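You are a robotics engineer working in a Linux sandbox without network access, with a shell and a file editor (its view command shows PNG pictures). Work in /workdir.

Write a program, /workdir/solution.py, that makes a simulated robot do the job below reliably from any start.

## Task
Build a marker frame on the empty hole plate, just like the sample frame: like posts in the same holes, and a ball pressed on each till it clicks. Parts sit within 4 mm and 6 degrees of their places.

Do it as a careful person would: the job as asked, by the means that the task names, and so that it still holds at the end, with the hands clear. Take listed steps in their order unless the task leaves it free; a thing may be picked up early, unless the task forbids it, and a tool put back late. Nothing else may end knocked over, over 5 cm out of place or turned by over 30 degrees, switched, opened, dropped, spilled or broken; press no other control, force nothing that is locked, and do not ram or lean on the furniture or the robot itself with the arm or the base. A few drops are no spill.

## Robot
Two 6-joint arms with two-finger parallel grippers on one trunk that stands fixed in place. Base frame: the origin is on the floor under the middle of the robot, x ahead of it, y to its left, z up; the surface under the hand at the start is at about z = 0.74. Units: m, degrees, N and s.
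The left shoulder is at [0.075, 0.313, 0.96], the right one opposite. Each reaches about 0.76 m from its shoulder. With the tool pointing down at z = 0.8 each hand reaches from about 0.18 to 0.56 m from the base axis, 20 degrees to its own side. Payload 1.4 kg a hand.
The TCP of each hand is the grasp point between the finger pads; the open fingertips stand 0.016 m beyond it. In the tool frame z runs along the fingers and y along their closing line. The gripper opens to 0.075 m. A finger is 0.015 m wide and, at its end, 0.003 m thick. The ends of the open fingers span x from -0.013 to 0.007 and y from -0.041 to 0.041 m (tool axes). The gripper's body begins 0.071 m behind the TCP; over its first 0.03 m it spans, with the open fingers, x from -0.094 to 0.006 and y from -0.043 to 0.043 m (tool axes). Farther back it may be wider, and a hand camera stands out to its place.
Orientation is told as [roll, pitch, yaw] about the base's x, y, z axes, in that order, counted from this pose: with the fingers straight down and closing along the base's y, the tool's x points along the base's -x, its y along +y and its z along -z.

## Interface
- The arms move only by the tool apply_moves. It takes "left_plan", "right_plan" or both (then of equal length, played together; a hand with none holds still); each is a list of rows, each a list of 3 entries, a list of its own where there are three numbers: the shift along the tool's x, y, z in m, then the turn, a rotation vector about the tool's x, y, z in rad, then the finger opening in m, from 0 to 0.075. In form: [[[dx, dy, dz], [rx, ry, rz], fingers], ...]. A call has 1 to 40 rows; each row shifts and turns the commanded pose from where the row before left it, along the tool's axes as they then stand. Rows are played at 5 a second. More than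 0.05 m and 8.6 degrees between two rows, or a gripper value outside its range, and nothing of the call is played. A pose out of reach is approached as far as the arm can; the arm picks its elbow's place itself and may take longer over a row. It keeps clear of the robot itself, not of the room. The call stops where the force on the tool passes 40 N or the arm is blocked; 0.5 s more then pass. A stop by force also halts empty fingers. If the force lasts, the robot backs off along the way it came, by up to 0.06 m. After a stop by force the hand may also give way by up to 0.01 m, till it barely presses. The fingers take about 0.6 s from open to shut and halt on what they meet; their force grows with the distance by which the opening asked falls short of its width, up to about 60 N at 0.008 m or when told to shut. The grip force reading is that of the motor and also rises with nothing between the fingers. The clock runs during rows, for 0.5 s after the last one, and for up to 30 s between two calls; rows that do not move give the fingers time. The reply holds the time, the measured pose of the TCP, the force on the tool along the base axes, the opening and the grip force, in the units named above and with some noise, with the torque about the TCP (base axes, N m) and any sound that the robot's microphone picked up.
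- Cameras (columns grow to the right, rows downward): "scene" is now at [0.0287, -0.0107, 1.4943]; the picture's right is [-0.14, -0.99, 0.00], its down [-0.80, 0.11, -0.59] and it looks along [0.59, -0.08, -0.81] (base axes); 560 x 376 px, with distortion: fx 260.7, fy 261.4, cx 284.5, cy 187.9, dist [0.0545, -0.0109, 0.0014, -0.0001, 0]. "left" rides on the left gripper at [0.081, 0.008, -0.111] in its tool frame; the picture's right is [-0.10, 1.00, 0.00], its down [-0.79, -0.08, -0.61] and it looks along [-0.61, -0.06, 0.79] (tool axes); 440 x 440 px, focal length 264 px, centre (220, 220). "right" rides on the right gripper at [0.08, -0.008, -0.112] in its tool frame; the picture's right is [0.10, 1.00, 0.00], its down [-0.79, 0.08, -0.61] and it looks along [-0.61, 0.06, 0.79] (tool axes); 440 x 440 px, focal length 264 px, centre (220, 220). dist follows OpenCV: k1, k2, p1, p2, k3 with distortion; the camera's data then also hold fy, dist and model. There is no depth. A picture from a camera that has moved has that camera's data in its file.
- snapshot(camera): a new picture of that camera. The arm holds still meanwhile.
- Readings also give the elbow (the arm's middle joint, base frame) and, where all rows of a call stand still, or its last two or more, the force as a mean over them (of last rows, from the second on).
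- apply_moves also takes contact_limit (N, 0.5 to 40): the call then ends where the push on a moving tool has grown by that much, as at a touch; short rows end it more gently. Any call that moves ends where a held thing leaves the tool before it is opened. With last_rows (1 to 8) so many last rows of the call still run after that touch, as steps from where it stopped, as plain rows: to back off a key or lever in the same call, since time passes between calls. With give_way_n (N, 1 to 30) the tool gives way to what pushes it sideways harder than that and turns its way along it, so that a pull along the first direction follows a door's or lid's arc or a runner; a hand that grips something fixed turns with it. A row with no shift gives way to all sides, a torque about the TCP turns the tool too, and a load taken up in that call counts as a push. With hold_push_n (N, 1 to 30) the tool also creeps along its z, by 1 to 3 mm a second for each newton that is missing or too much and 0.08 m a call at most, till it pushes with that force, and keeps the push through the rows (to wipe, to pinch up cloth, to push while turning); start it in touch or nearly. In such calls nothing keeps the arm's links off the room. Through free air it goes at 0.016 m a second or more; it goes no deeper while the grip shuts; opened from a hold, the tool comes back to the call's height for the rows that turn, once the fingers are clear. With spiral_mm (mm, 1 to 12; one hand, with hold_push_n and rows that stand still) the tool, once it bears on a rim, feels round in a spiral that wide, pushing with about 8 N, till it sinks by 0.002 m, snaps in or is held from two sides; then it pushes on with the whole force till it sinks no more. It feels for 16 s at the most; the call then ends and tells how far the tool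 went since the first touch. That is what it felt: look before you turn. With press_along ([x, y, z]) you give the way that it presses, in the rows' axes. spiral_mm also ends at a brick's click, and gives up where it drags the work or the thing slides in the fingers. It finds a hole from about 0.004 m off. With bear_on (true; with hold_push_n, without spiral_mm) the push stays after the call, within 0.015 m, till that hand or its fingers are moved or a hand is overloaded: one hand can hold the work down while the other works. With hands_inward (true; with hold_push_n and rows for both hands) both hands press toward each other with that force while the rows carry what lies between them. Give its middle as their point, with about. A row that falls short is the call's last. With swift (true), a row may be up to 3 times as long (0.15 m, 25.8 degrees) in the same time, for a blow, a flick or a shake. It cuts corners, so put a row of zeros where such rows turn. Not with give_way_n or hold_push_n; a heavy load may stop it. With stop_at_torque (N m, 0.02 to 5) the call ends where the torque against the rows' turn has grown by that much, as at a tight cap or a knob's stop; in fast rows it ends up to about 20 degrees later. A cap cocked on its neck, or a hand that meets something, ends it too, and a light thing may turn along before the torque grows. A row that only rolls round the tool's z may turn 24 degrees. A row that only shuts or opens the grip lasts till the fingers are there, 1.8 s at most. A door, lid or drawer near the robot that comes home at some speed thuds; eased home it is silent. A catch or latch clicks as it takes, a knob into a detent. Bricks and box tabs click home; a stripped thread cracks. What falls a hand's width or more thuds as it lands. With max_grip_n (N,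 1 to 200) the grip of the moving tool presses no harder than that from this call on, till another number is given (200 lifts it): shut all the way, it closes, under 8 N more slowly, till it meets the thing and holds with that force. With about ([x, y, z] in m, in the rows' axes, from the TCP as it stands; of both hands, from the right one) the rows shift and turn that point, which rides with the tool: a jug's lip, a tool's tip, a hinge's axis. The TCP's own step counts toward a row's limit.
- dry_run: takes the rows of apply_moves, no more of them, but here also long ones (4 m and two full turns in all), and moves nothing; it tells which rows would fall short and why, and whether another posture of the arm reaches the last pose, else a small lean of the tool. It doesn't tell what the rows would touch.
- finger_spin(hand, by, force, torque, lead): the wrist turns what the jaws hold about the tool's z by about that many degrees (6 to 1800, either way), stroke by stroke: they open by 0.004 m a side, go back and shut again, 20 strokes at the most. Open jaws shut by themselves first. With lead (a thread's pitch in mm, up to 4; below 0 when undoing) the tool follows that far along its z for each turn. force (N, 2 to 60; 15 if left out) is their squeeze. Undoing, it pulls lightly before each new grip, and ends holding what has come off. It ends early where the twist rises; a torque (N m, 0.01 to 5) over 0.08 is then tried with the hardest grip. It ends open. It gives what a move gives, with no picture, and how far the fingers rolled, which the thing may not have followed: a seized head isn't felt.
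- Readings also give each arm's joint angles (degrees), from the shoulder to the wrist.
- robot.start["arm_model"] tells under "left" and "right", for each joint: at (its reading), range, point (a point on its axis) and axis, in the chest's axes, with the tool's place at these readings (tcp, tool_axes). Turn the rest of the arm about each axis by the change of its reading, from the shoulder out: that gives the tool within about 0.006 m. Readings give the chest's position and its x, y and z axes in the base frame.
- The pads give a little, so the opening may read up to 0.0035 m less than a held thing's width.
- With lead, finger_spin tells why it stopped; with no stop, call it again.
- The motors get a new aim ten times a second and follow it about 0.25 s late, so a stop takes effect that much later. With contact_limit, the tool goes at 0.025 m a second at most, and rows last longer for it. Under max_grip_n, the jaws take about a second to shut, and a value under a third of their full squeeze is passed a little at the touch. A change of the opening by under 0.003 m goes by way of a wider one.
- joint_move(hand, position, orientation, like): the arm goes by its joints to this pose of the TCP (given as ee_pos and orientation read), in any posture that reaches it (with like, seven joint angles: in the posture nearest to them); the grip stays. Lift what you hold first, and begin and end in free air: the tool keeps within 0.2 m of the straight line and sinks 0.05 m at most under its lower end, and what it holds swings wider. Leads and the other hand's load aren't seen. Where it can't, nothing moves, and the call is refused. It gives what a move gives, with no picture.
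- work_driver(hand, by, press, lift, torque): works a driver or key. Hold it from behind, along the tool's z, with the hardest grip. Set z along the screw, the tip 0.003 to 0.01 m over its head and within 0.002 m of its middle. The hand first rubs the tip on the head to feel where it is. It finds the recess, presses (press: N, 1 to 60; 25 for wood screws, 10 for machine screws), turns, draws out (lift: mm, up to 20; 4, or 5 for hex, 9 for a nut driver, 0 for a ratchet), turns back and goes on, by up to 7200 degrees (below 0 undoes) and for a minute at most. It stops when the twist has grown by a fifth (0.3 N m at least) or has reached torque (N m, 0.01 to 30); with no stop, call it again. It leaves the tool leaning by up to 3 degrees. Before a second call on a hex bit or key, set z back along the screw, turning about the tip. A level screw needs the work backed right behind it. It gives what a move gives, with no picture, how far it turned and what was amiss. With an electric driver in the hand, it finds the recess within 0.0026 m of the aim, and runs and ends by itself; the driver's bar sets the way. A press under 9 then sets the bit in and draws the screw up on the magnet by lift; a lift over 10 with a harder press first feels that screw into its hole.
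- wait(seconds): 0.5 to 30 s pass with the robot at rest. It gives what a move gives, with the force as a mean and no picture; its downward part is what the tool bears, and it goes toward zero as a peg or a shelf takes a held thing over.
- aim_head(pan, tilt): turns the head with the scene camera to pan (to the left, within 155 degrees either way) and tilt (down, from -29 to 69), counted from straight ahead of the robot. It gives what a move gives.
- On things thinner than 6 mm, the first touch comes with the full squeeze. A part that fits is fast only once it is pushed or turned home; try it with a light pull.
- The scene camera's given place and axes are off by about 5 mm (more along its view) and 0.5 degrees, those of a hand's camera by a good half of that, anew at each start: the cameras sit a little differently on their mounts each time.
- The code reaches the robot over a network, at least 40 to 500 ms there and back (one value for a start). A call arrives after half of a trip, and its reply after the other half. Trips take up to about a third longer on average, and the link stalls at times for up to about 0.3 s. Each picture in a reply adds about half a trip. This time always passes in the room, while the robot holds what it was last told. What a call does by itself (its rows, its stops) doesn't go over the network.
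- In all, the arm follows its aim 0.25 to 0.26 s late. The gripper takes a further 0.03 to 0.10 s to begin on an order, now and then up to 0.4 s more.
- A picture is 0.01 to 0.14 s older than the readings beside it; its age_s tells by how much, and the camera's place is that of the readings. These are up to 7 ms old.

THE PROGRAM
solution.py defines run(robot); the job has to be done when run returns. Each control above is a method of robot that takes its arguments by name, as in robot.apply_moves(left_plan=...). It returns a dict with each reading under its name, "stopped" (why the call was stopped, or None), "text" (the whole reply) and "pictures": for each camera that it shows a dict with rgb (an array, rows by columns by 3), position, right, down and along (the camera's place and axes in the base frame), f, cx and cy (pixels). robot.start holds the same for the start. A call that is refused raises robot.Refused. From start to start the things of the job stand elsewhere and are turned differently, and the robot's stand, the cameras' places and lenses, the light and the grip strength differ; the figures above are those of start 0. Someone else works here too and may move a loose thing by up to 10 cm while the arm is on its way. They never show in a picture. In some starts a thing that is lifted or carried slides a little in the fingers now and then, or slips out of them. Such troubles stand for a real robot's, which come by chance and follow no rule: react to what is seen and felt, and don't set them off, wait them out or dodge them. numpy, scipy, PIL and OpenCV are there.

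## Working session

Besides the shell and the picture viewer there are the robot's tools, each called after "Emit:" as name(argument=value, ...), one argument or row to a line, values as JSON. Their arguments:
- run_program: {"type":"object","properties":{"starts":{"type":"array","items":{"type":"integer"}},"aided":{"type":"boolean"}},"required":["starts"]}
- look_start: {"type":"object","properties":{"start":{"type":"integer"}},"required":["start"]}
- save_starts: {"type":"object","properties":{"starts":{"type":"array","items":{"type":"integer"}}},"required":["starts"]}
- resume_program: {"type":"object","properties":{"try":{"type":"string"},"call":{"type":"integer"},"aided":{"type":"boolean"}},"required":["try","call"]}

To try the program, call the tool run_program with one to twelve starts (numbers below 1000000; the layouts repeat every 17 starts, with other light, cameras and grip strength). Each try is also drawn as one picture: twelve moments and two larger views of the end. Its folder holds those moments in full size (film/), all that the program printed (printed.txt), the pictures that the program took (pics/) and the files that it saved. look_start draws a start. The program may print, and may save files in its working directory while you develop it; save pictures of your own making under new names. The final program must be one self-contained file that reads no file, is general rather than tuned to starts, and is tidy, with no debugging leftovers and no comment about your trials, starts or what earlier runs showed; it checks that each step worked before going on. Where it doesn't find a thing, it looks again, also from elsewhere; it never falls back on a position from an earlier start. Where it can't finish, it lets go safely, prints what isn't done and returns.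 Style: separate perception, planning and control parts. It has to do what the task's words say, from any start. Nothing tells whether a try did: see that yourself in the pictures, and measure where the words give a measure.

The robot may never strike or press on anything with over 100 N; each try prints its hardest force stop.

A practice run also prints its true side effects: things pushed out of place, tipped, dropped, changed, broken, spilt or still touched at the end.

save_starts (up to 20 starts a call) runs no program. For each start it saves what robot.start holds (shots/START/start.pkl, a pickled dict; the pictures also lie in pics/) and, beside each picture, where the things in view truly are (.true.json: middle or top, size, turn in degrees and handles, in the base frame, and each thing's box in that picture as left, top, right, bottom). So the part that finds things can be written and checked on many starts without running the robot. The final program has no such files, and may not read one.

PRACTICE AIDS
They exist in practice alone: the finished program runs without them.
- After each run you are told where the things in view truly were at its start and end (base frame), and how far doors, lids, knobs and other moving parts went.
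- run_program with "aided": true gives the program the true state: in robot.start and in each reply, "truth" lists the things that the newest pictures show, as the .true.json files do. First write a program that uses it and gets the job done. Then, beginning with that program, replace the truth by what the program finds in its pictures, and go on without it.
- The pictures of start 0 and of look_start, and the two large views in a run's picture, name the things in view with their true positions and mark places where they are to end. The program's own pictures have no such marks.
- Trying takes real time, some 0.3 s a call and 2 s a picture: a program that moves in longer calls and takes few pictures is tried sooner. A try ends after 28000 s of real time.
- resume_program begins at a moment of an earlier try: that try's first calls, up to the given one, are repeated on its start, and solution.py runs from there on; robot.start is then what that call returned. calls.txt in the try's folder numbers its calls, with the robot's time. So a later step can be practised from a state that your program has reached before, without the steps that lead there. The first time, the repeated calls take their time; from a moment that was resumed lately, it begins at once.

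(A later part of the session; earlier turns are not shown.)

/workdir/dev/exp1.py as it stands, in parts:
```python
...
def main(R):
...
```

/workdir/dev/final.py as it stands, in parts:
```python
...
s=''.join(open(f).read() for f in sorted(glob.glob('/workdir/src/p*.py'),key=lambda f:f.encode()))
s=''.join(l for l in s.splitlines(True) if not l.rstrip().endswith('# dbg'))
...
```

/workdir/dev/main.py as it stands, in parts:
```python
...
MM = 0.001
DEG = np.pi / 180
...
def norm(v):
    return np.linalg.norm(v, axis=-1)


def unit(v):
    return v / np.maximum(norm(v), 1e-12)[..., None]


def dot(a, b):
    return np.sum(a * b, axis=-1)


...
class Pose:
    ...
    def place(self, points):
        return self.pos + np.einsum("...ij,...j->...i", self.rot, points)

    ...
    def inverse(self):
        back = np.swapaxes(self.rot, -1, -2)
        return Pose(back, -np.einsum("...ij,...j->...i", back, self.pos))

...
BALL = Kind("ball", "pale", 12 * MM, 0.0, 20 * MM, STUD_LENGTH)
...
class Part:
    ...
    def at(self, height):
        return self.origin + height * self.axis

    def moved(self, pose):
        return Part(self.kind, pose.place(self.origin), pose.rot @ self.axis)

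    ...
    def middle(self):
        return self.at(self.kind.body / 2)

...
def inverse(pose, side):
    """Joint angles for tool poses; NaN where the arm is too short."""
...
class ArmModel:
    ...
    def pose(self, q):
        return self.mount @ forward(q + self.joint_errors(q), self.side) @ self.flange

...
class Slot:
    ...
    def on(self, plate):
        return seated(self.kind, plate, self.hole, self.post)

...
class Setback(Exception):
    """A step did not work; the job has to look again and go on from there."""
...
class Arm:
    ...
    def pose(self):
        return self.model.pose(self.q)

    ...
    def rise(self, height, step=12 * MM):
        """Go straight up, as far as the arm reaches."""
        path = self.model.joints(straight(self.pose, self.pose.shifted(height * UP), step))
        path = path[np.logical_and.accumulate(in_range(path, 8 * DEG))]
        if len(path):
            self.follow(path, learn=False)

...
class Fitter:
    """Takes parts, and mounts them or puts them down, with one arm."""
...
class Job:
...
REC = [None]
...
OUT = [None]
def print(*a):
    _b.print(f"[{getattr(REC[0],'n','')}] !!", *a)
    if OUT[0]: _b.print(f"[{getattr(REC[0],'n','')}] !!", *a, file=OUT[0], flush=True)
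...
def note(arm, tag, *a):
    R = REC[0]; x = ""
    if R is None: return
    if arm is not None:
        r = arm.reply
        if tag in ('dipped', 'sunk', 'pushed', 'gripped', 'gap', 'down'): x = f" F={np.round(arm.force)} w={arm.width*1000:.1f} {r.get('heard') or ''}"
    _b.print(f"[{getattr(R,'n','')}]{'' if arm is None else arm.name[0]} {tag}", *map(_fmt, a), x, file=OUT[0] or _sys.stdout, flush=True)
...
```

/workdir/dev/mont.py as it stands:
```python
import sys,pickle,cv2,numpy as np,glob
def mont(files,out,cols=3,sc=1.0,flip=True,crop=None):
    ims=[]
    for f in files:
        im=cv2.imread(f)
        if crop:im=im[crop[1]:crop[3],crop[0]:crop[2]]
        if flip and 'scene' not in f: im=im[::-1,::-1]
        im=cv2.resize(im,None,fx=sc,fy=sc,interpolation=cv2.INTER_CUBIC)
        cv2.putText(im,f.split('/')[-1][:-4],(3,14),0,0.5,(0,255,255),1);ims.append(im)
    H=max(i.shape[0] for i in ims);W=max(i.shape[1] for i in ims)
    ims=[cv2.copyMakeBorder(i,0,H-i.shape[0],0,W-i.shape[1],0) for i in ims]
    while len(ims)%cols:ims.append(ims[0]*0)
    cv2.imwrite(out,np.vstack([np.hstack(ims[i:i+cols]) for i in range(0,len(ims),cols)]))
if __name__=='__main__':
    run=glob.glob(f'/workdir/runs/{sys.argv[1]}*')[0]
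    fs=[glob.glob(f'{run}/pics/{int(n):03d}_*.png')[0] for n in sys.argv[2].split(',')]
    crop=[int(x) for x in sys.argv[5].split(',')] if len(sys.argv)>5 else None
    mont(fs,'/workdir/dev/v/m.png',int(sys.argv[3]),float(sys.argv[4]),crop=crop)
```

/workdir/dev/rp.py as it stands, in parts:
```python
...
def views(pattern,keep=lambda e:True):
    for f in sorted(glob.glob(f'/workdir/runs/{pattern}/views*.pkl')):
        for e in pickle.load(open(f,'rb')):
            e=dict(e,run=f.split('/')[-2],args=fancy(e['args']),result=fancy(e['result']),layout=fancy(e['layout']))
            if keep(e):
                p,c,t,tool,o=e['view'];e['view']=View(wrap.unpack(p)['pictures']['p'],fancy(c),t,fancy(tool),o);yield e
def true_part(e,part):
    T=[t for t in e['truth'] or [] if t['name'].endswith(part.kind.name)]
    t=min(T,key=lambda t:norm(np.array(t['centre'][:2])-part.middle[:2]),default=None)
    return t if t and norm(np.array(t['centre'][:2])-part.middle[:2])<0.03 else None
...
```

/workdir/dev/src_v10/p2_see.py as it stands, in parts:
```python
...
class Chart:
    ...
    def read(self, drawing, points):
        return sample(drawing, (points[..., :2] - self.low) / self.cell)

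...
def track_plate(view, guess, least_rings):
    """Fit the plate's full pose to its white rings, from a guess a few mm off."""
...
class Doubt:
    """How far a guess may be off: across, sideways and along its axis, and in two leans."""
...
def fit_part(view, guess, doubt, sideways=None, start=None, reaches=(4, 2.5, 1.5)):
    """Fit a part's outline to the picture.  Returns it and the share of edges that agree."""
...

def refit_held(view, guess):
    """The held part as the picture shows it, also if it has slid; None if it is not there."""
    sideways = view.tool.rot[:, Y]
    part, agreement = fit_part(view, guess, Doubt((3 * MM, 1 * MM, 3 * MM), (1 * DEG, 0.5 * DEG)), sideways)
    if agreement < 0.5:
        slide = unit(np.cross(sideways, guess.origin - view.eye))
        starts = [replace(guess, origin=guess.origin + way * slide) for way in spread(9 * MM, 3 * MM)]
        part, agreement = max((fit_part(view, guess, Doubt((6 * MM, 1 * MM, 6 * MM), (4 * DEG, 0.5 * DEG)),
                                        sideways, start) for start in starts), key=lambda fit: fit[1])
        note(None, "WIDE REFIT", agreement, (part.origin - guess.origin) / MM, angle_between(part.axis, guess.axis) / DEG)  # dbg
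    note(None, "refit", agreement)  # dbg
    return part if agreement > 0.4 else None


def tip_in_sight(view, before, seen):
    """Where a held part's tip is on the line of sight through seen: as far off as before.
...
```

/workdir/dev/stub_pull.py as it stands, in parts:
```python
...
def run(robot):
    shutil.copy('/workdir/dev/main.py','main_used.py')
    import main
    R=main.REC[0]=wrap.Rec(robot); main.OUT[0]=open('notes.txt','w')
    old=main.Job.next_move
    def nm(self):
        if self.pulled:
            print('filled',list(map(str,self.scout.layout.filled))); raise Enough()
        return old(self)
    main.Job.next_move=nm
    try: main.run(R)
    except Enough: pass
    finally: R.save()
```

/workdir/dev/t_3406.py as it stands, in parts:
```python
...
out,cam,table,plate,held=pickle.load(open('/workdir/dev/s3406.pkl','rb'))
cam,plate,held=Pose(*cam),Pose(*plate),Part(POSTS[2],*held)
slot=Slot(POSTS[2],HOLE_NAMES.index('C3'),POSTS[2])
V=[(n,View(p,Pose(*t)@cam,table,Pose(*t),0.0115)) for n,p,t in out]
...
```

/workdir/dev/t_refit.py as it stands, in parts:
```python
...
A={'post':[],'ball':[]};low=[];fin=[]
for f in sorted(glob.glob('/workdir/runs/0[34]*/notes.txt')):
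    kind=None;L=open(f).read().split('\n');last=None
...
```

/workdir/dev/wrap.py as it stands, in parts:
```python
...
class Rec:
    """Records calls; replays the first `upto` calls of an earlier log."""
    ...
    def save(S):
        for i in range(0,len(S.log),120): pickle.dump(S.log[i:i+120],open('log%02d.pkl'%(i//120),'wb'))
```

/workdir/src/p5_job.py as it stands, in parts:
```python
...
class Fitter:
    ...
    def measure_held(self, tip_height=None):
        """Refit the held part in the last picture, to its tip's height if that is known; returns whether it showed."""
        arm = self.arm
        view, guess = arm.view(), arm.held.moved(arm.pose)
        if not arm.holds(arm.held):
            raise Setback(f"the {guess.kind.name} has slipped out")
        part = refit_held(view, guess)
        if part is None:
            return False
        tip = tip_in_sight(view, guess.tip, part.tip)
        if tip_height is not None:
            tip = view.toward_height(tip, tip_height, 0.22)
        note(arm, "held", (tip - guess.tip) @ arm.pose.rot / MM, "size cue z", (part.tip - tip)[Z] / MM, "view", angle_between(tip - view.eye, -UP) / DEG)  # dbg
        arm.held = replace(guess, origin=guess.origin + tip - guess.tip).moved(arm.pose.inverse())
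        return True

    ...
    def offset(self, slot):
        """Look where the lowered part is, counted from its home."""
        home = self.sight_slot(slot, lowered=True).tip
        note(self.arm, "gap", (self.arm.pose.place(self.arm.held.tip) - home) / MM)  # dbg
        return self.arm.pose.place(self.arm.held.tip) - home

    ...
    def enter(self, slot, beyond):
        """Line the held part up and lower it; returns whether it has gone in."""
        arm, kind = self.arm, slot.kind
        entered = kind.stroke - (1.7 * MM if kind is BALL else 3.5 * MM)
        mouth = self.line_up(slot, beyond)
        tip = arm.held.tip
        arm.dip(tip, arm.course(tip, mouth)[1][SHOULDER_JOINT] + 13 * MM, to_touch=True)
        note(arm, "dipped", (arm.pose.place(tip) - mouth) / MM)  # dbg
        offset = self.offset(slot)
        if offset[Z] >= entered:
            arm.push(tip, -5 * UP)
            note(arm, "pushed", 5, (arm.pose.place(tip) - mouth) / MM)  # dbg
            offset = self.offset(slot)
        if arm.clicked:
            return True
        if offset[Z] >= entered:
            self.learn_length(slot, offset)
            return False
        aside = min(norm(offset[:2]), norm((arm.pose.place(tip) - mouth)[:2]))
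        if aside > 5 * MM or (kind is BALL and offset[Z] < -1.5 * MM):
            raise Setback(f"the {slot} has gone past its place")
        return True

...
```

```bash
cd /workdir && python3 - <<'EOF'
import re
p='src/p2_see.py';s=open(p).read()
old='''def refit_held(view, guess):
    """The held part as the picture shows it, also if it has slid; None if it is not there."""
    sideways = view.tool.rot[:, Y]
    part, agreement = fit_part(view, guess, Doubt((3 * MM, 1 * MM, 3 * MM), (1 * DEG, 0.5 * DEG)), sideways)
'''
new='''HELD_DOUBT = Doubt((3 * MM, 1 * MM, 3 * MM), (1 * DEG, 0.5 * DEG))


def follow_slide(view, guess):
    """A held post, moved along its axis if both its ends show lower; its sides fit with or without a slide."""
    def fit(slide):
        return fit_part(view, replace(guess, origin=guess.at(-slide)), HELD_DOUBT, view.tool.rot[:, Y])

    post, agreement = fit(0.0)
    if agreement < 0.9:
        slid, best = max(map(fit, np.arange(5, 26, 4) * MM), key=lambda found: found[1])
        post = slid if best > max(agreement + 0.12, 0.7) else post
    slides = []
    for height in (0.0, guess.kind.body):
        ray = unit(post.at(height) - view.eye)
        aslant = ray * dot(guess.axis, ray) - guess.axis
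        shift = dot(post.at(height) - guess.at(height), unit(aslant))
        slides.append(shift / norm(aslant) if shift > 3 * MM and norm(aslant) > 0.3 else 0.0)
    note(None, "SLIDE" if min(slides) else "noslide", agreement, np.array(slides) / MM)  # dbg
    return replace(guess, origin=guess.at(-slides[0])) if min(slides) else guess


def refit_held(view, guess):
    """The held part as the picture shows it, also if it has slid; None if it is not there."""
    sideways = view.tool.rot[:, Y]
    part, agreement = fit_part(view, guess, HELD_DOUBT, sideways)
'''
assert old in s; open(p,'w').write(s.replace(old,new))
p='src/p5_job.py';s=open(p).read()
old='''        part = refit_held(view, guess)
        if part is None:
            return False
'''
new='''        if guess.kind is not BALL:
            guess = follow_slide(view, guess)
        part = refit_held(view, guess)
        if part is None:
            return False
'''
assert old in s; s=s.replace(old,new)
old='''            offset = self.offset(slot)
            if offset[Z] < 2.5 * MM:
                return True
'''
new='''            offset = self.offset(slot)
            if norm(offset[:2]) > 8 * MM:
                raise Setback(f"the {slot} has swung aside")
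            if offset[Z] < 2.5 * MM:
                return True
'''
assert old in s; s=s.replace(old,new)
open(p,'w').write(s)
EOF
bash dev/build.sh; cat > dev/t_3406b.py <<'EOF'
from t_3406 import *
import time
main.REC[0]=type('R',(),{'n':0})(); 
for n,view in V[1:4]:
    t=time.time();guess=follow_slide(view,held.moved(view.tool));part=refit_held(view,guess)
    tip=tip_in_sight(view,guess.tip,part.tip); held=replace(guess,origin=guess.origin+tip-guess.tip).moved(view.tool.inverse())
    pl=track_plate(view,plate,2).pose
    print(n,(tip-slot.on(pl).tip)/MM,'%.2f s'%(time.time()-t))
EOF
cd dev && python3 t_3406b.py; cd ..; ls runs/*/views*.pkl | cut -d/ -f2 | uniq | tr '\n' ' '; cat dev/harvest.py | head -50; cat dev/final.py
```

```text
[0] SLIDE 0.73 [17.72 17.1 ] 
[0] refit 0.97 
183 [-4.2   2.2  15.97] 0.38 s
[0] noslide 0.94 [0.   3.25] 
[0] refit 0.94 
185 [-2.06  1.26  3.75] 0.09 s
[0] noslide 0.97 [0. 0.] 
[0] refit 0.97 
191 [ 0.14 -0.2   3.76] 0.10 s
018_start2 019_start17 019_start18 019_start20 019_start22 019_start23 019_start24 019_start25 019_start26 019_start27 019_start29 019_start32 021_start18 021_start24 025_start39 025_start43 025_start45 025_start49 027_start79 """Replay runs with the code that they used; keep the views of chosen perception calls in runs/X/views.pkl."""
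import sys,glob,importlib.util,pickle,io,contextlib,numpy as np,cv2
sys.path.insert(0,'/workdir/dev');import wrap
cv2.setNumThreads(1)
def plain(x):
    n=type(x).__name__
    if n=='Pose':return ('Pose',x.rot,x.pos)
    if n=='Part':return ('Part',x.kind.name,x.origin,x.axis)
    if n=='Slot':return ('Slot',x.kind.name,x.hole,x.post.name)
    if n=='Layout':return ('Layout',*[plain(getattr(x,f)) for f in ('plate','sample','slots','filled','loose','holders','clutter')])
    if isinstance(x,(tuple,list,frozenset)):return [plain(y) for y in x]
    return x
def harvest(run):
    run=sorted(glob.glob(f'/workdir/runs/{run}'))[0]
    spec=importlib.util.spec_from_file_location('used',run+'/main_used.py');M=importlib.util.module_from_spec(spec);sys.modules['used']=M;spec.loader.exec_module(M)
    R=M.REC[0]=wrap.Rec(None,run);M.OUT[0]=open('/dev/null','w');out=[];S=[None]
    init=M.Scout.__init__
    def i2(s,*a):init(s,*a);S[0]=s
    M.Scout.__init__=i2
    vinit=M.View.__init__
    def v2(s,picture,camera,table,tool=None,opening=None):
        vinit(s,picture,camera,table,tool,opening);s.src=(wrap.pack({'pictures':{'p':picture}}),plain(camera),table,plain(tool),opening)
    M.View.__init__=v2
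    depth=[0]
    def hook(name):
        f=getattr(M,name)
        def g(view,*a,**k):
            depth[0]+=1
            try:r=f(view,*a,**k)
            finally:depth[0]-=1
            if not depth[0]:out.append(dict(n=R.n,name=name,view=view.src,args=[plain(x) for x in a if type(x).__name__ in('Part','Pose','int')],result=plain(r) if name!='track_plate' else None,truth=R.truth,layout=plain(S[0].layout),caller=sys._getframe(1).f_code.co_name))
            return r
        setattr(M,name,g)
    for n in ('study_part','measure_resting','fit_part','find_loose_parts','refit_held','find_post'):
        if hasattr(M,n):hook(n)
    with contextlib.redirect_stdout(io.StringIO()):
        try:M.run(R)
        except wrap.End as e:sys.stderr.write(f'{run} {e}\n')
    for i in range(0,len(out),100):pickle.dump(out[i:i+100],open(run+'/views%02d.pkl'%(i//100),'wb'))
    return len(out)
if __name__=='__main__':
    from multiprocessing import Pool
    with Pool(2,maxtasksperchild=1) as p:print(p.map(harvest,sys.argv[1:],1))
import glob,re
s=''.join(open(f).read() for f in sorted(glob.glob('/workdir/src/p*.py'),key=lambda f:f.encode()))
s=''.join(l for l in s.splitlines(True) if not l.rstrip().endswith('# dbg'))
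s=re.sub(r'\n+(# ={20,}\n# .*\n# ={20,})',r'\n\n\n\1',s)
s=s.replace('linear_sum_assignment\nfrom scipy.spatial.transform import Rotation\n\n\n','linear_sum_assignment\nfrom scipy.spatial.transform import Rotation\n\n')
open('/workdir/dev/final_solution.py','w').write(s)
print(len(s.splitlines()),'lines; longest',max(map(len,s.splitlines())))
```

```bash
cd /workdir && cp dev/main.py dev/main_fp.py && cat > dev/t_fp.py <<'EOF'
import sys;sys.path.insert(0,'/workdir/dev')
from rp import *
cv2.setNumThreads(1)
n=0
for e in views('0*',lambda e:e['name']=='refit_held' and e['args'][0].kind is not BALL):
    g=e['args'][0];s=follow_slide(e['view'],g);n+=1
    if s is not g:
        t=true_part(e,g)
        print(e['run'],e['n'],g.kind.name,'slide %.1f'%(norm(s.origin-g.origin)/MM),'guess z %.4f'%g.middle[Z],'truth',t and t['centre'],flush=True)
print('checked',n)
EOF
(timeout 500 python3 dev/t_fp.py > dev/t_fp.out 2>&1 &) ; cat > solution.py <<'EOF'
import sys,shutil; sys.path.insert(0,'/workdir/dev')
import wrap
def run(robot):
    shutil.copy('/workdir/dev/main.py','main_used.py')
    import main
    from dataclasses import replace
    R=main.REC[0]=wrap.Rec(robot); main.OUT[0]=open('notes.txt','w')
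    step=main.Job.step
    def limited(self):
        L=self.scout.layout
        return R.n<330 and (L is None or any(s.kind is not main.BALL for s in L.missing)) and step(self)
    main.Job.step=limited
    grasp=main.Fitter.grasp; count=[0]
    def high(self,part):
        arm=self.arm
        if part.kind is not main.BALL and part.upright and count[0]<6 and sys._getframe(1).f_code.co_name=='pick':
            room=(part.at(part.kind.body)-arm.pose.place(main.PAD))[2]
            s=room*(1.0,0.55,0.85)[count[0]%3]; count[0]+=1
            before=arm.pose.place(main.PAD); arm.rise(s,0.004)
            main.note(arm,'EMULATED',(arm.pose.place(main.PAD)-before)/0.001,room/0.001)
            part=replace(part,origin=part.origin+(arm.pose.place(main.PAD)-before)*[0,0,1])
        grasp(self,part)
    main.Fitter.grasp=high
    try: main.run(R)
    finally: R.save()
EOF
```

```text
(no output)
```

Emit:
run_program(
  starts=[3406,3401,3407,3409,3402],
  aided=true,
)

```text
start 3406: the program ran to its end; ended at 432 s after 241 calls; force stops 0; side effects: none; picture: runs/051_start3406/film.png
truly, at the start (base frame, m): hole plate middle [0.555, 0.048, 0.75], turned -95.0 degrees; short post middle [0.62, 0.238, 0.765], turned 6.0 degrees; short post middle [0.408, 0.008, 0.765], turned 49.0 degrees; medium post middle [0.472, 0.288, 0.779], turned -74.0 degrees; medium post middle [0.508, 0.342, 0.779], turned -74.0 degrees; long post middle [0.532, 0.261, 0.788], turned -74.0 degrees; long post middle [0.52, 0.301, 0.788], turned -74.0 degrees; marker ball middle [0.43, 0.166, 0.756], turned 20.0 degrees; marker ball middle [0.487, -0.288, 0.756], turned 118.0 degrees; marker ball middle [0.401, 0.066, 0.756], turned -26.0 degrees; marker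 ball middle [0.538, -0.133, 0.768], turned 93.0 degrees; marker ball middle [0.622, -0.127, 0.756], turned -178.0 degrees; ball holder middle [0.525, -0.19, 0.748], turned -90.0 degrees; post holder middle [0.496, 0.294, 0.75], turned -74.0 degrees
truly, at the end (base frame, m): hole plate middle [0.555, 0.048, 0.75], turned -95.0 degrees; short post middle [0.502, -0.027, 0.77], turned -24.0 degrees; medium post middle [0.561, 0.068, 0.779], turned -98.0 degrees; medium post middle [0.602, -0.036, 0.779], turned -86.0 degrees; long post middle [0.615, 0.114, 0.788], turned -89.0 degrees; long post middle [0.606, 0.014, 0.788], turned -80.0 degrees; marker ball middle [0.43, 0.166, 0.756], turned 20.0 degrees; marker ball middle [0.487, -0.288, 0.756], turned 118.0 degrees; marker ball middle [0.555, -0.268, 0.756], turned 105.0 degrees; marker ball middle [0.401, 0.066, 0.756], turned -26.0 degrees; marker ball middle [0.538, -0.133, 0.768], turned 93.0 degrees; marker ball middle [0.622, -0.127, 0.756], turned -178.0 degrees; post holder middle [0.496, 0.294, 0.75], turned -74.0 degrees; ball holder middle [0.525, -0.19, 0.748], turned -90.0 degrees
[241] !! Not done: ball at A1, ball at D1, ball at B2, ball at A3, ball at C3, ball at D3.

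start 3401: the program ran to its end; ended at 465 s after 244 calls; force stops 0; side effects: none; picture: runs/051_start3401/film.png
truly, at the start (base frame, m): hole plate middle [0.435, -0.064, 0.75], turned 37.0 degrees; short post middle [0.339, 0.226, 0.765], turned -83.0 degrees; short post middle [0.695, 0.077, 0.765], turned 48.0 degrees; medium post middle [0.499, 0.182, 0.779], turned -79.0 degrees; medium post middle [0.54, 0.232, 0.779], turned -79.0 degrees; long post middle [0.555, 0.15, 0.788], turned -79.0 degrees; long post middle [0.548, 0.191, 0.788], turned -79.0 degrees; marker ball middle [0.409, -0.234, 0.756], turned 143.0 degrees; marker ball middle [0.614, 0.007, 0.756], turned 144.0 degrees; marker ball middle [0.642, -0.282, 0.756], turned -94.0 degrees; marker ball middle [0.427, -0.373, 0.756], turned 178.0 degrees; marker ball middle [0.483, -0.352, 0.768], turned 137.0 degrees; marker ball middle [0.52, -0.195, 0.755], turned 61.0 degrees; ball holder middle [0.509, -0.293, 0.748], turned -96.0 degrees; post holder middle [0.523, 0.186, 0.75], turned -79.0 degrees
truly, at the end (base frame, m): hole plate middle [0.435, -0.064, 0.75], turned 37.0 degrees; short post middle [0.406, -0.144, 0.77], turned -95.0 degrees; short post middle [0.526, -0.054, 0.77], turned 24.0 degrees; medium post middle [0.466, 0.026, 0.779], turned -114.0 degrees; medium post middle [0.416, -0.074, 0.779], turned -121.0 degrees; long post middle [0.426, -0.004, 0.788], turned -103.0 degrees; long post middle [0.346, -0.064, 0.788], turned -79.0 degrees; marker ball middle [0.409, -0.234, 0.756], turned 143.0 degrees; marker ball middle [0.614, 0.007, 0.756], turned 144.0 degrees; marker ball middle [0.642, -0.282, 0.756], turned -94.0 degrees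; marker ball middle [0.427, -0.373, 0.756], turned 178.0 degrees; marker ball middle [0.483, -0.352, 0.768], turned 137.0 degrees; marker ball middle [0.52, -0.195, 0.755], turned 61.0 degrees; ball holder middle [0.509, -0.293, 0.748], turned -96.0 degrees; post holder middle [0.523, 0.187, 0.75], turned -80.0 degrees
[244] !! Not done: ball at A1, ball at D1, ball at B2, ball at A3, ball at C3, ball at D3.

start 3407: the program ran to its end; ended at 479 s after 253 calls; force stops 0; side effects: none; picture: runs/051_start3407/film.png
truly, at the start (base frame, m): hole plate middle [0.431, 0.03, 0.75], turned -178.0 degrees; short post middle [0.405, 0.277, 0.765], turned 18.0 degrees; short post middle [0.448, 0.299, 0.765], turned -92.0 degrees; medium post middle [0.524, 0.222, 0.779], turned -115.0 degrees; medium post middle [0.587, 0.24, 0.779], turned -115.0 degrees; long post middle [0.552, 0.163, 0.788], turned -115.0 degrees; long post middle [0.569, 0.202, 0.788], turned -115.0 degrees; marker ball middle [0.487, -0.056, 0.752], turned 81.0 degrees; marker ball middle [0.525, -0.106, 0.756], turned 104.0 degrees; marker ball middle [0.586, -0.145, 0.756], turned 75.0 degrees; marker ball middle [0.618, -0.288, 0.756], turned 50.0 degrees; marker ball middle [0.636, -0.232, 0.756], turned -62.0 degrees; marker ball middle [0.346, -0.119, 0.756], turned -1.0 degrees; post holder middle [0.546, 0.212, 0.75], turned -115.0 degrees; ball holder middle [0.419, -0.14, 0.748], turned -81.0 degrees
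truly, at the end (base frame, m): hole plate middle [0.431, 0.03, 0.75], turned -178.0 degrees; short post middle [0.5, 0.079, 0.77], turned -6.0 degrees; short post middle [0.35, 0.073, 0.77], turned -130.0 degrees; medium post middle [0.452, 0.027, 0.779], turned -138.0 degrees; medium post middle [0.354, -0.027, 0.779], turned -138.0 degrees; long post middle [0.504, -0.021, 0.788], turned -162.0 degrees; long post middle [0.404, -0.025, 0.788], turned -180.0 degrees; marker ball middle [0.418, -0.269, 0.752], turned -148.0 degrees; marker ball middle [0.525, -0.106, 0.756], turned 104.0 degrees; marker ball middle [0.586, -0.145, 0.756], turned 75.0 degrees; marker ball middle [0.618, -0.288, 0.756], turned 50.0 degrees; marker ball middle [0.636, -0.232, 0.756], turned -62.0 degrees; marker ball middle [0.346, -0.119, 0.756], turned -1.0 degrees; ball holder middle [0.419, -0.14, 0.748], turned -81.0 degrees; post holder middle [0.546, 0.212, 0.75], turned -115.0 degrees
[253] !! Not done: ball at A1, ball at D1, ball at B2, ball at A3, ball at C3, ball at D3.

start 3409: the program ran to its end; ended at 510 s after 264 calls; force stops 0; side effects: none; picture: runs/051_start3409/film.png
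truly, at the start (base frame, m): hole plate middle [0.459, 0.076, 0.75], turned 0.0 degrees; short post middle [0.657, 0.291, 0.765], turned -54.0 degrees; short post middle [0.689, 0.188, 0.765], turned 109.0 degrees; medium post middle [0.515, 0.251, 0.779], turned -85.0 degrees; medium post middle [0.561, 0.297, 0.779], turned -85.0 degrees; long post middle [0.568, 0.213, 0.788], turned -85.0 degrees; long post middle [0.564, 0.255, 0.788], turned -85.0 degrees; marker ball middle [0.438, -0.306, 0.756], turned 91.0 degrees; marker ball middle [0.44, -0.18, 0.756], turned -43.0 degrees; marker ball middle [0.558, -0.314, 0.756], turned 87.0 degrees; marker ball middle [0.56, -0.212, 0.751], turned 119.0 degrees; marker ball middle [0.644, 0.007, 0.756], turned 94.0 degrees; marker ball middle [0.413, -0.038, 0.756], turned -121.0 degrees; ball holder middle [0.513, -0.161, 0.748], turned -114.0 degrees; post holder middle [0.54, 0.253, 0.75], turned -85.0 degrees
truly, at the end (base frame, m): hole plate middle [0.459, 0.076, 0.75], turned 0.0 degrees; short post middle [0.538, 0.029, 0.77], turned -78.0 degrees; short post middle [0.388, 0.03, 0.77], turned 85.0 degrees; medium post middle [0.438, 0.079, 0.779], turned -114.0 degrees; medium post middle [0.538, 0.129, 0.779], turned -37.0 degrees; long post middle [0.388, 0.13, 0.788], turned -102.0 degrees; long post middle [0.489, 0.129, 0.788], turned -56.0 degrees; marker ball middle [0.438, -0.306, 0.756], turned 91.0 degrees; marker ball middle [0.44, -0.18, 0.756], turned -43.0 degrees; marker ball middle [0.558, -0.314, 0.756], turned 87.0 degrees; marker ball middle [0.56, -0.212, 0.751], turned 119.0 degrees; marker ball middle [0.644, 0.007, 0.756], turned 94.0 degrees; marker ball middle [0.413,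 -0.038, 0.756], turned -121.0 degrees; post holder middle [0.539, 0.253, 0.75], turned -85.0 degrees; ball holder middle [0.513, -0.161, 0.748], turned -114.0 degrees
[264] !! Not done: ball at A1, ball at D1, ball at B2, ball at A3, ball at C3, ball at D3.

start 3402: the program ran to its end; ended at 420 s after 227 calls; force stops 0; side effects: none; picture: runs/051_start3402/film.png
truly, at the start (base frame, m): hole plate middle [0.395, 0.0, 0.75], turned 173.0 degrees; short post middle [0.57, 0.095, 0.765], turned -63.0 degrees; short post middle [0.389, 0.15, 0.765], turned -135.0 degrees; medium post middle [0.404, 0.254, 0.779], turned -65.0 degrees; medium post middle [0.432, 0.313, 0.779], turned -65.0 degrees; long post middle [0.467, 0.237, 0.788], turned -65.0 degrees; long post middle [0.449, 0.275, 0.788], turned -65.0 degrees; marker ball middle [0.618, -0.139, 0.756], turned -52.0 degrees; marker ball middle [0.446, -0.214, 0.756], turned 100.0 degrees; marker ball middle [0.509, -0.316, 0.756], turned 146.0 degrees; marker ball middle [0.49, 0.125, 0.756], turned -116.0 degrees; marker ball middle [0.627, 0.025, 0.756], turned 179.0 degrees; marker ball middle [0.574, -0.276, 0.756], turned 61.0 degrees; post holder middle [0.427, 0.264, 0.75], turned -65.0 degrees; ball holder middle [0.525, -0.19, 0.748], turned -90.0 degrees
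truly, at the end (base frame, m): hole plate middle [0.395, 0.0, 0.75], turned 173.0 degrees; short post middle [0.323, 0.055, 0.77], turned -106.0 degrees; short post middle [0.471, 0.036, 0.77], turned -140.0 degrees; medium post middle [0.415, -0.007, 0.779], turned -101.0 degrees; medium post middle [0.31, -0.044, 0.779], turned -143.0 degrees; long post middle [0.359, -0.05, 0.788], turned -84.0 degrees; long post middle [0.458, -0.063, 0.788], turned -102.0 degrees; marker ball middle [0.618, -0.139, 0.756], turned -52.0 degrees; marker ball middle [0.446, -0.214, 0.756], turned 100.0 degrees; marker ball middle [0.509, -0.316, 0.756], turned 146.0 degrees; marker ball middle [0.49, 0.125, 0.756], turned -116.0 degrees; marker ball middle [0.627, 0.025, 0.756], turned 179.0 degrees; marker ball middle [0.574, -0.276, 0.756], turned 61.0 degrees; post holder middle [0.427, 0.264, 0.75], turned -65.0 degrees; ball holder middle [0.525, -0.19, 0.748], turned -90.0 degrees
[227] !! Not done: ball at A1, ball at D1, ball at B2, ball at A3, ball at C3, ball at D3.
```

```bash
cd /workdir && cp dev/final_047.py solution.py; cat dev/t_fp.out; for s in 3406 3401 3407 3409 3402; do echo "== $s"; grep -E "MOVE|EMULATED|SLIDE|WIDE|!!|dipped|gripped" runs/051_start$s/notes.txt | sed -E 's/F=\[[^]]*\]//; s/@\[[^]]*\]//' | cut -c1-75 | awk '/MOVE/{printf "\n"} {sub(/^\[[0-9]*\][lr]? /,""); gsub(/ +/," "); printf "%s | ",$0} END{print ""}'; done
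```

```text
025_start39 204 long post slide 4.3 guess z 0.8270 truth [0.585, 0.064, 0.82]
checked 882
== 3406

MOVE 1 m medium post at D3 42.00 3.70 True None  | EMULATED [-0.36 -0.31 10.39] 10.94  | gripped w=11.4  | SLIDE 0.36 [10.65 12.3 ]  | dipped [ 0.48 -0.36 -11.65] w=11.4  | 
MOVE 1 m medium post at B2 25.00 0.68 True None  | EMULATED [-0.79 -0.05 4.9 ] 11.29  | gripped w=11.3  | SLIDE 1.00 [4.78 3.67]  | dipped [ -0.06 0.55 -10.27] w=11.3  | 
MOVE 1 s short post at A1 15.00 0.41 True None  | EMULATED [-0.51 0.25 5.73] 7.75  | gripped w=11.4  | dipped [ 0.84 -1.04 2.42] w=11.4  | dipped [ -1.16 0.57 -12.93] w=11.4  | 
MOVE 1 l long post at C3 39.00 2.94 True None  | EMULATED [ 0.02 -0. 11.3 ] 12.85  | gripped w=11.3  | SLIDE 0.68 [11.37 10.73]  | dipped [ -0.6 0.85 -12.28] w=11.3  | 
MOVE 1 l long post at A3 33.00 1.55 True None  | EMULATED [-0.44 -0.38 4.83] 11.19  | gripped w=10.9  | SLIDE 1.00 [4.48 3.74]  | dipped [ -0.96 -0.03 -10.98] w=11.5  | 
MOVE 1 s short post at D1 25.00 1.50 True None  | EMULATED [-1.3 -0.19 5.52] 8.42  | gripped w=11.3  | SLIDE 1.00 [5.28 4.88]  | dipped [ -0.68 0.25 -10.61] w=11.3  | !! Not done: ball at A1, ball at D1, ball at B2, ball at A3, ball at  | 
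== 3401

MOVE 1 m medium post at D3 15.00 0.07 True None  | EMULATED [-0.32 -0.52 11.53] 13.51  | gripped w=11.3  | SLIDE 0.76 [11.34 9.94]  | dipped [ -0.61 0.44 -13.3 ] w=11.2  | 
MOVE 1 s short post at A1 25.00 1.68 True None  | EMULATED [ 1.13 -0.79 5.3 ] 10.67  | gripped w=11.0  | SLIDE 1.00 [5.13 4.89]  | dipped [ 0.1 0.64 -13.66] w=11.0  | 
MOVE 1 l long post at A3 20.00 0.71 True None  | EMULATED [ 0.31 -0.74 10.13] 12.71  | gripped w=11.5  | SLIDE 0.96 [8.87 6.14]  | dipped [ -0.64 1.06 -14.73] w=11.5  | 
MOVE 1 m medium post at B2 20.00 0.20 True None  | EMULATED [-0.66 -0.09 10.5 ] 12.81  | gripped w=11.3  | SLIDE 0.75 [9.78 8.68]  | dipped [ -0.36 0.38 -11.93] w=11.3  | 
MOVE 1 l long post at C3 20.00 0.20 True None  | EMULATED [-2.61 0.98 2.02] 12.23  | gripped w=11.3  | dipped [ -0.87 1.22 -13.21] w=11.3  | 
MOVE 1 s short post at D1 45.00 5.13 True None  | EMULATED [-3.63 0.55 5.28] 11.71  | gripped w=11.5  | SLIDE 0.00 [5.24 4.73]  | dipped [ 0.29 0.85 -10.75] w=11.5  | !! Not done: ball at A1, ball at D1, ball at B2, ball at A3, ball at  | 
== 3407

MOVE -1 b ball at D3 10.00 6.78 False None  | 
MOVE -1 bax[ 0.92 -0.27 0.29] ball at D3 -9.04 59.02 False None  | gripped w=31.2  | 
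MOVE 1 m medium post at B2 15.00 0.03 True None  | EMULATED [-0.48 -0.06 14.03] 14.46  | gripped w=11.6  | SLIDE 0.62 [13.67 13.71]  | dipped [ 0.4 1.23 -11.28] w=11.6  | 
MOVE 1 s short post at A1 15.00 0.58 True None  | EMULATED [ 1.43 -0.08 5.9 ] 10.36  | gripped w=11.4  | SLIDE 1.00 [6.23 6.11]  | dipped [ -0.11 0.66 -13.65] w=11.3  | 
MOVE 1 s short post at D1 10.00 0.32 True None  | EMULATED [-0.05 -0.51 7.54] 9.09  | gripped w=11.5  | SLIDE 1.00 [7.26 6.85]  | dipped [ -1.46 0.23 -13.51] w=11.5  | 
MOVE 1 l long post at A3 30.00 1.30 True None  | EMULATED [-0.4 0.46 13.94] 14.64  | gripped w=11.5  | SLIDE 0.65 [13.42 13.08]  | dipped [ -0.65 0.85 -10.65] w=11.4  | 
MOVE 1 l long post at C3 25.00 0.85 True None  | EMULATED [-0.67 -0.73 6.11] 13.41  | gripped w=11.1  | SLIDE 1.00 [6.32 4.82]  | dipped [ -0.48 -0.03 -13. ] w=11.1  | 
MOVE 1 m medium post at D3 25.00 0.57 True None  | EMULATED [-1.16 -0.33 10.32] 14.47  | gripped w=11.3  | SLIDE 0.70 [10.43 10.16]  | dipped [ 0.01 0.39 -13.13] w=11.2  | !! Not done: ball at A1, ball at D1, ball at B2, ball at A3, ball at  | 
== 3409

MOVE 1 m medium post at D3 25.00 1.54 True None  | EMULATED [-1.14 -0.14 14.61] 15.27  | gripped w=11.5  | SLIDE 0.58 [15.44 14.94]  | dipped [ -0.35 0.61 -14.36] w=11.5  | 
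MOVE 1 s short post at D1 36.00 2.49 True None  | EMULATED [ 0.87 -0.42 2.94] 7.31  | gripped w=11.0  | dipped [-0.47 0.53 -1.83] w=11.0  | 
MOVE 1 m medium post at B2 15.00 0.05 True None  | EMULATED [-0.4 -0.43 8.18] 12.88  | gripped w=11.4  | SLIDE 0.95 [7.95 6.07]  | dipped [ 0.09 1.2 -12.68] w=11.4  | 
MOVE 1 l long post at C3 25.00 1.07 True None  | EMULATED [-2.35 -0.9 9.5 ] 11.78  | gripped w=11.2  | SLIDE 0.93 [8.21 5.85]  | dipped [ -1.09 1.25 -12.98] w=11.2  | 
MOVE 1 l long post at A3 20.00 0.21 True None  | EMULATED [-2.3 0.98 4.65] 11.45  | gripped w=11.6  | dipped [-0.17 -0.96 1.71] w=11.5  | dipped [ -0.83 0.88 -10.87] w=11.5  | 
MOVE 1 s short post at A1 42.00 4.07 True None  | EMULATED [-1.23 -0.22 3.75] 8.64  | gripped w=11.3  | dipped [ -0.59 1.39 -10.06] w=11.3  | !! Not done: ball at A1, ball at D1, ball at B2, ball at A3, ball at  | 
== 3402

MOVE 1 m medium post at D3 -0.00 18.94 True None  | EMULATED [ 0.68 0.28 12.6 ] 13.37  | gripped w=11.4  | SLIDE 1.00 [12.27 8.9 ]  | dipped [ -0.86 1.71 -14.49] w=11.4  | 
MOVE 1 s short post at A1 15.00 0.41 True None  | EMULATED [0.77 0.29 4.97] 9.79  | gripped w=11.2  | SLIDE 1.00 [4.44 4.36]  | dipped [ -1.01 -0.23 -13.88] w=11.2  | 
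MOVE 1 s short post at D1 25.00 1.23 True None  | EMULATED [-0.65 0.65 4.51] 8.11  | gripped w=11.3  | dipped [-0.19 -0.62 0.98] w=11.3  | dipped [ -1.09 1.34 -12.09] w=11.2  | 
MOVE 1 l long post at C3 10.00 0.09 True None  | EMULATED [-0.87 0.34 10.93] 12.91  | gripped w=11.5  | SLIDE 0.92 [11.85 8.45]  | dipped [ -0.1 0.46 -14.85] w=11.4  | 
MOVE 1 l long post at A3 25.00 0.52 True None  | EMULATED [-0.21 0.16 6.26] 12.68  | gripped w=11.4  | SLIDE 0.92 [6.32 4.39]  | dipped [ -0.43 -0.06 -14.41] w=11.4  | 
MOVE 1 m medium post at B2 10.00 0.01 True None  | EMULATED [-0.36 -0.49 9.99] 12.51  | gripped w=11.4  | SLIDE 0.95 [8.98 7.02]  | dipped [ -0.67 1. -14.37] w=11.4  | !! Not done: ball at A1, ball at D1, ball at B2, ball at A3, ball at  | 
```

```bash
cd /workdir && ls runs/049_start3404/pics | grep png | sed -n 24,62p | tr '\n' ' '; L=$(ls runs/049_start3404/pics | grep png | awk -F_ '$1>=84 && $1<=175 && $2!="scene.png" {print $1+0}' | head -20 | tr '\n' ',' | sed 's/,$//'); echo $L; python3 dev/mont.py 049_start3404 $L 5 0.75; grep -E "MOVE|drag|PULLED|!!|gap|truth" runs/050_start3404/notes.txt | cut -c1-170 | head -50
```

```text
064_right.png 068_scene.png 069_scene.png 072_left.png 074_left.png 079_left.png 082_left.png 088_left.png 090_left.png 096_left.png 098_left.png 100_left.png 105_left.png 109_left.png 132_left.png 136_left.png 141_left.png 152_scene.png 154_left.png 157_left.png 162_right.png 164_right.png 167_scene.png 169_left.png 171_left.png 174_left.png 176_left.png 180_left.png 183_left.png 186_left.png 188_left.png 192_left.png 200_scene.png 202_left.png 204_left.png 209_left.png 211_left.png 213_left.png 216_left.png 88,90,96,98,100,105,109,132,136,141,154,157,162,164,169,171,174
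[54] MOVE 1 m@[428.  261.5 760. ] medium post at B2 42.00 3.69 True [-0.04  0.01  0.  ] 
[71]       truth [('hole p', [0.658, 0.059, 0.75], 0), ('medium', [0.658, 0.036, 0.804], 0)] thought [0.6598, 0.0411, 0.8066] 
[74]l gap [-0.22 -0.17  2.17]  F=[-1.  1. -1.] w=11.7 
[78]l gap [-0.18 -0.02 -1.04]  F=[-1.  0.  1.] w=11.7 
[78]       truth [('hole p', [0.658, 0.059, 0.75], 0), ('medium', [0.656, 0.038, 0.779], 1)] thought [0.6579, 0.0421, 0.7805] 
[80]l drag [-4.15 -1.54 -1.21] [-5.8   1.55 -2.  ] [10.2 -3.   1.4] 
[81]l drag [-3.08  1.4  -1.05] [-5.8   1.55 -2.  ] [10.3 -3.9 -1.3] 
[82]l drag [-5.87 -1.64 -1.82] [-6.76  1.81 -2.  ] [ 9.2 -2.2  0.2] 
[83]l drag [-9.69  2.01 -2.2 ] [-7.73  2.07 -2.  ] [11.9 -5.  -0.4] 
[84]l drag [-13.86   1.06  -1.6 ] [-7.73  2.07 -2.  ] [12.2 -2.9  0.4] 
[85]l drag [-15.82   4.22  -1.4 ] [-7.73  2.07 -2.  ] [11.9 -4.6  0.6] 
[86]l drag [-21.38   2.73  -1.66] [-7.73  2.07 -2.  ] [12.6 -4.1 -1.7] 
[87]l drag [-24.93   6.38  -1.18] [-7.73  2.07 -2.  ] [10.7 -5.2 -0.3] 
[88]l drag [-28.74   5.17  -1.12] [-7.73  2.07 -2.  ] [11.7 -4.  -0.7] 
[89]l drag [-33.44   8.4   -1.47] [-7.73  2.07 -2.  ] [11.9 -4.6 -0.7] 
[90]l drag [-37.9    8.15  -1.08] [-7.73  2.07 -2.  ] [10.7 -3.6 -0.2] 
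[91]l drag [-40.18  10.84  -0.82] [-7.73  2.07 -2.  ] [10.9 -5.7 -0.4] 
[92]l drag [-42.46   9.27  -0.8 ] [-7.73  2.07 -2.  ] [12.6 -2.6 -0.2] 
[97]l gap [-2.7   1.22  1.16]  F=[-3.  1.  0.] w=11.7 
[97]       truth [('hole p', [0.627, 0.069, 0.75], 0), ('medium', [0.62, 0.049, 0.78], 5)] thought [0.6194, 0.0526, 0.7827] 
[103] PLATE MOVED [10.56  0.71  0.  ] -6.83 
[103] PULLED 10.02 
[119] MOVE 1 s@[539.5 285.9 755. ] short post at A1 48.00 11.68 True None 
[148]       truth [('hole p', [0.627, 0.069, 0.75], 0), ('short ', [0.673, -0.004, 0.795], 1)] thought [0.6756, 0.0009, 0.7973] 
[150]l gap [ 0.28 -0.15  5.05]  F=[-0.  1. -0.] w=11.3 
[154]l gap [ 0.67 -0.57 -0.53]  F=[-3.  1. -1.] w=11.3 
[154]       truth [('hole p', [0.627, 0.069, 0.75], 0), ('short ', [0.671, -0.003, 0.77], 1)] thought [0.6741, 0.002, 0.7721] 
[161] MOVE 1 m@[464.5 312.  760. ] medium post at D3 25.00 1.37 True None 
[179]       truth [('hole p', [0.627, 0.069, 0.75], 0), ('medium', [0.579, 0.149, 0.805], 0)] thought [0.5794, 0.1533, 0.8078] 
[181]l gap [-0.2  -0.07  2.62]  F=[-0.  0. -0.] w=11.6 
[185]l gap [-0.19 -0.04 -0.71]  F=[-3.  0. -0.] w=11.6 
[185]       truth [('hole p', [0.627, 0.069, 0.75], 0), ('medium', [0.577, 0.15, 0.779], 1)] thought [0.577, 0.1549, 0.781] 
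[191] !! Not done: ball at A1, short post at D1, ball at D1, ball at B2, long post at A3, ball at A3, long post at C3, ball at C3, ball at D3.
```

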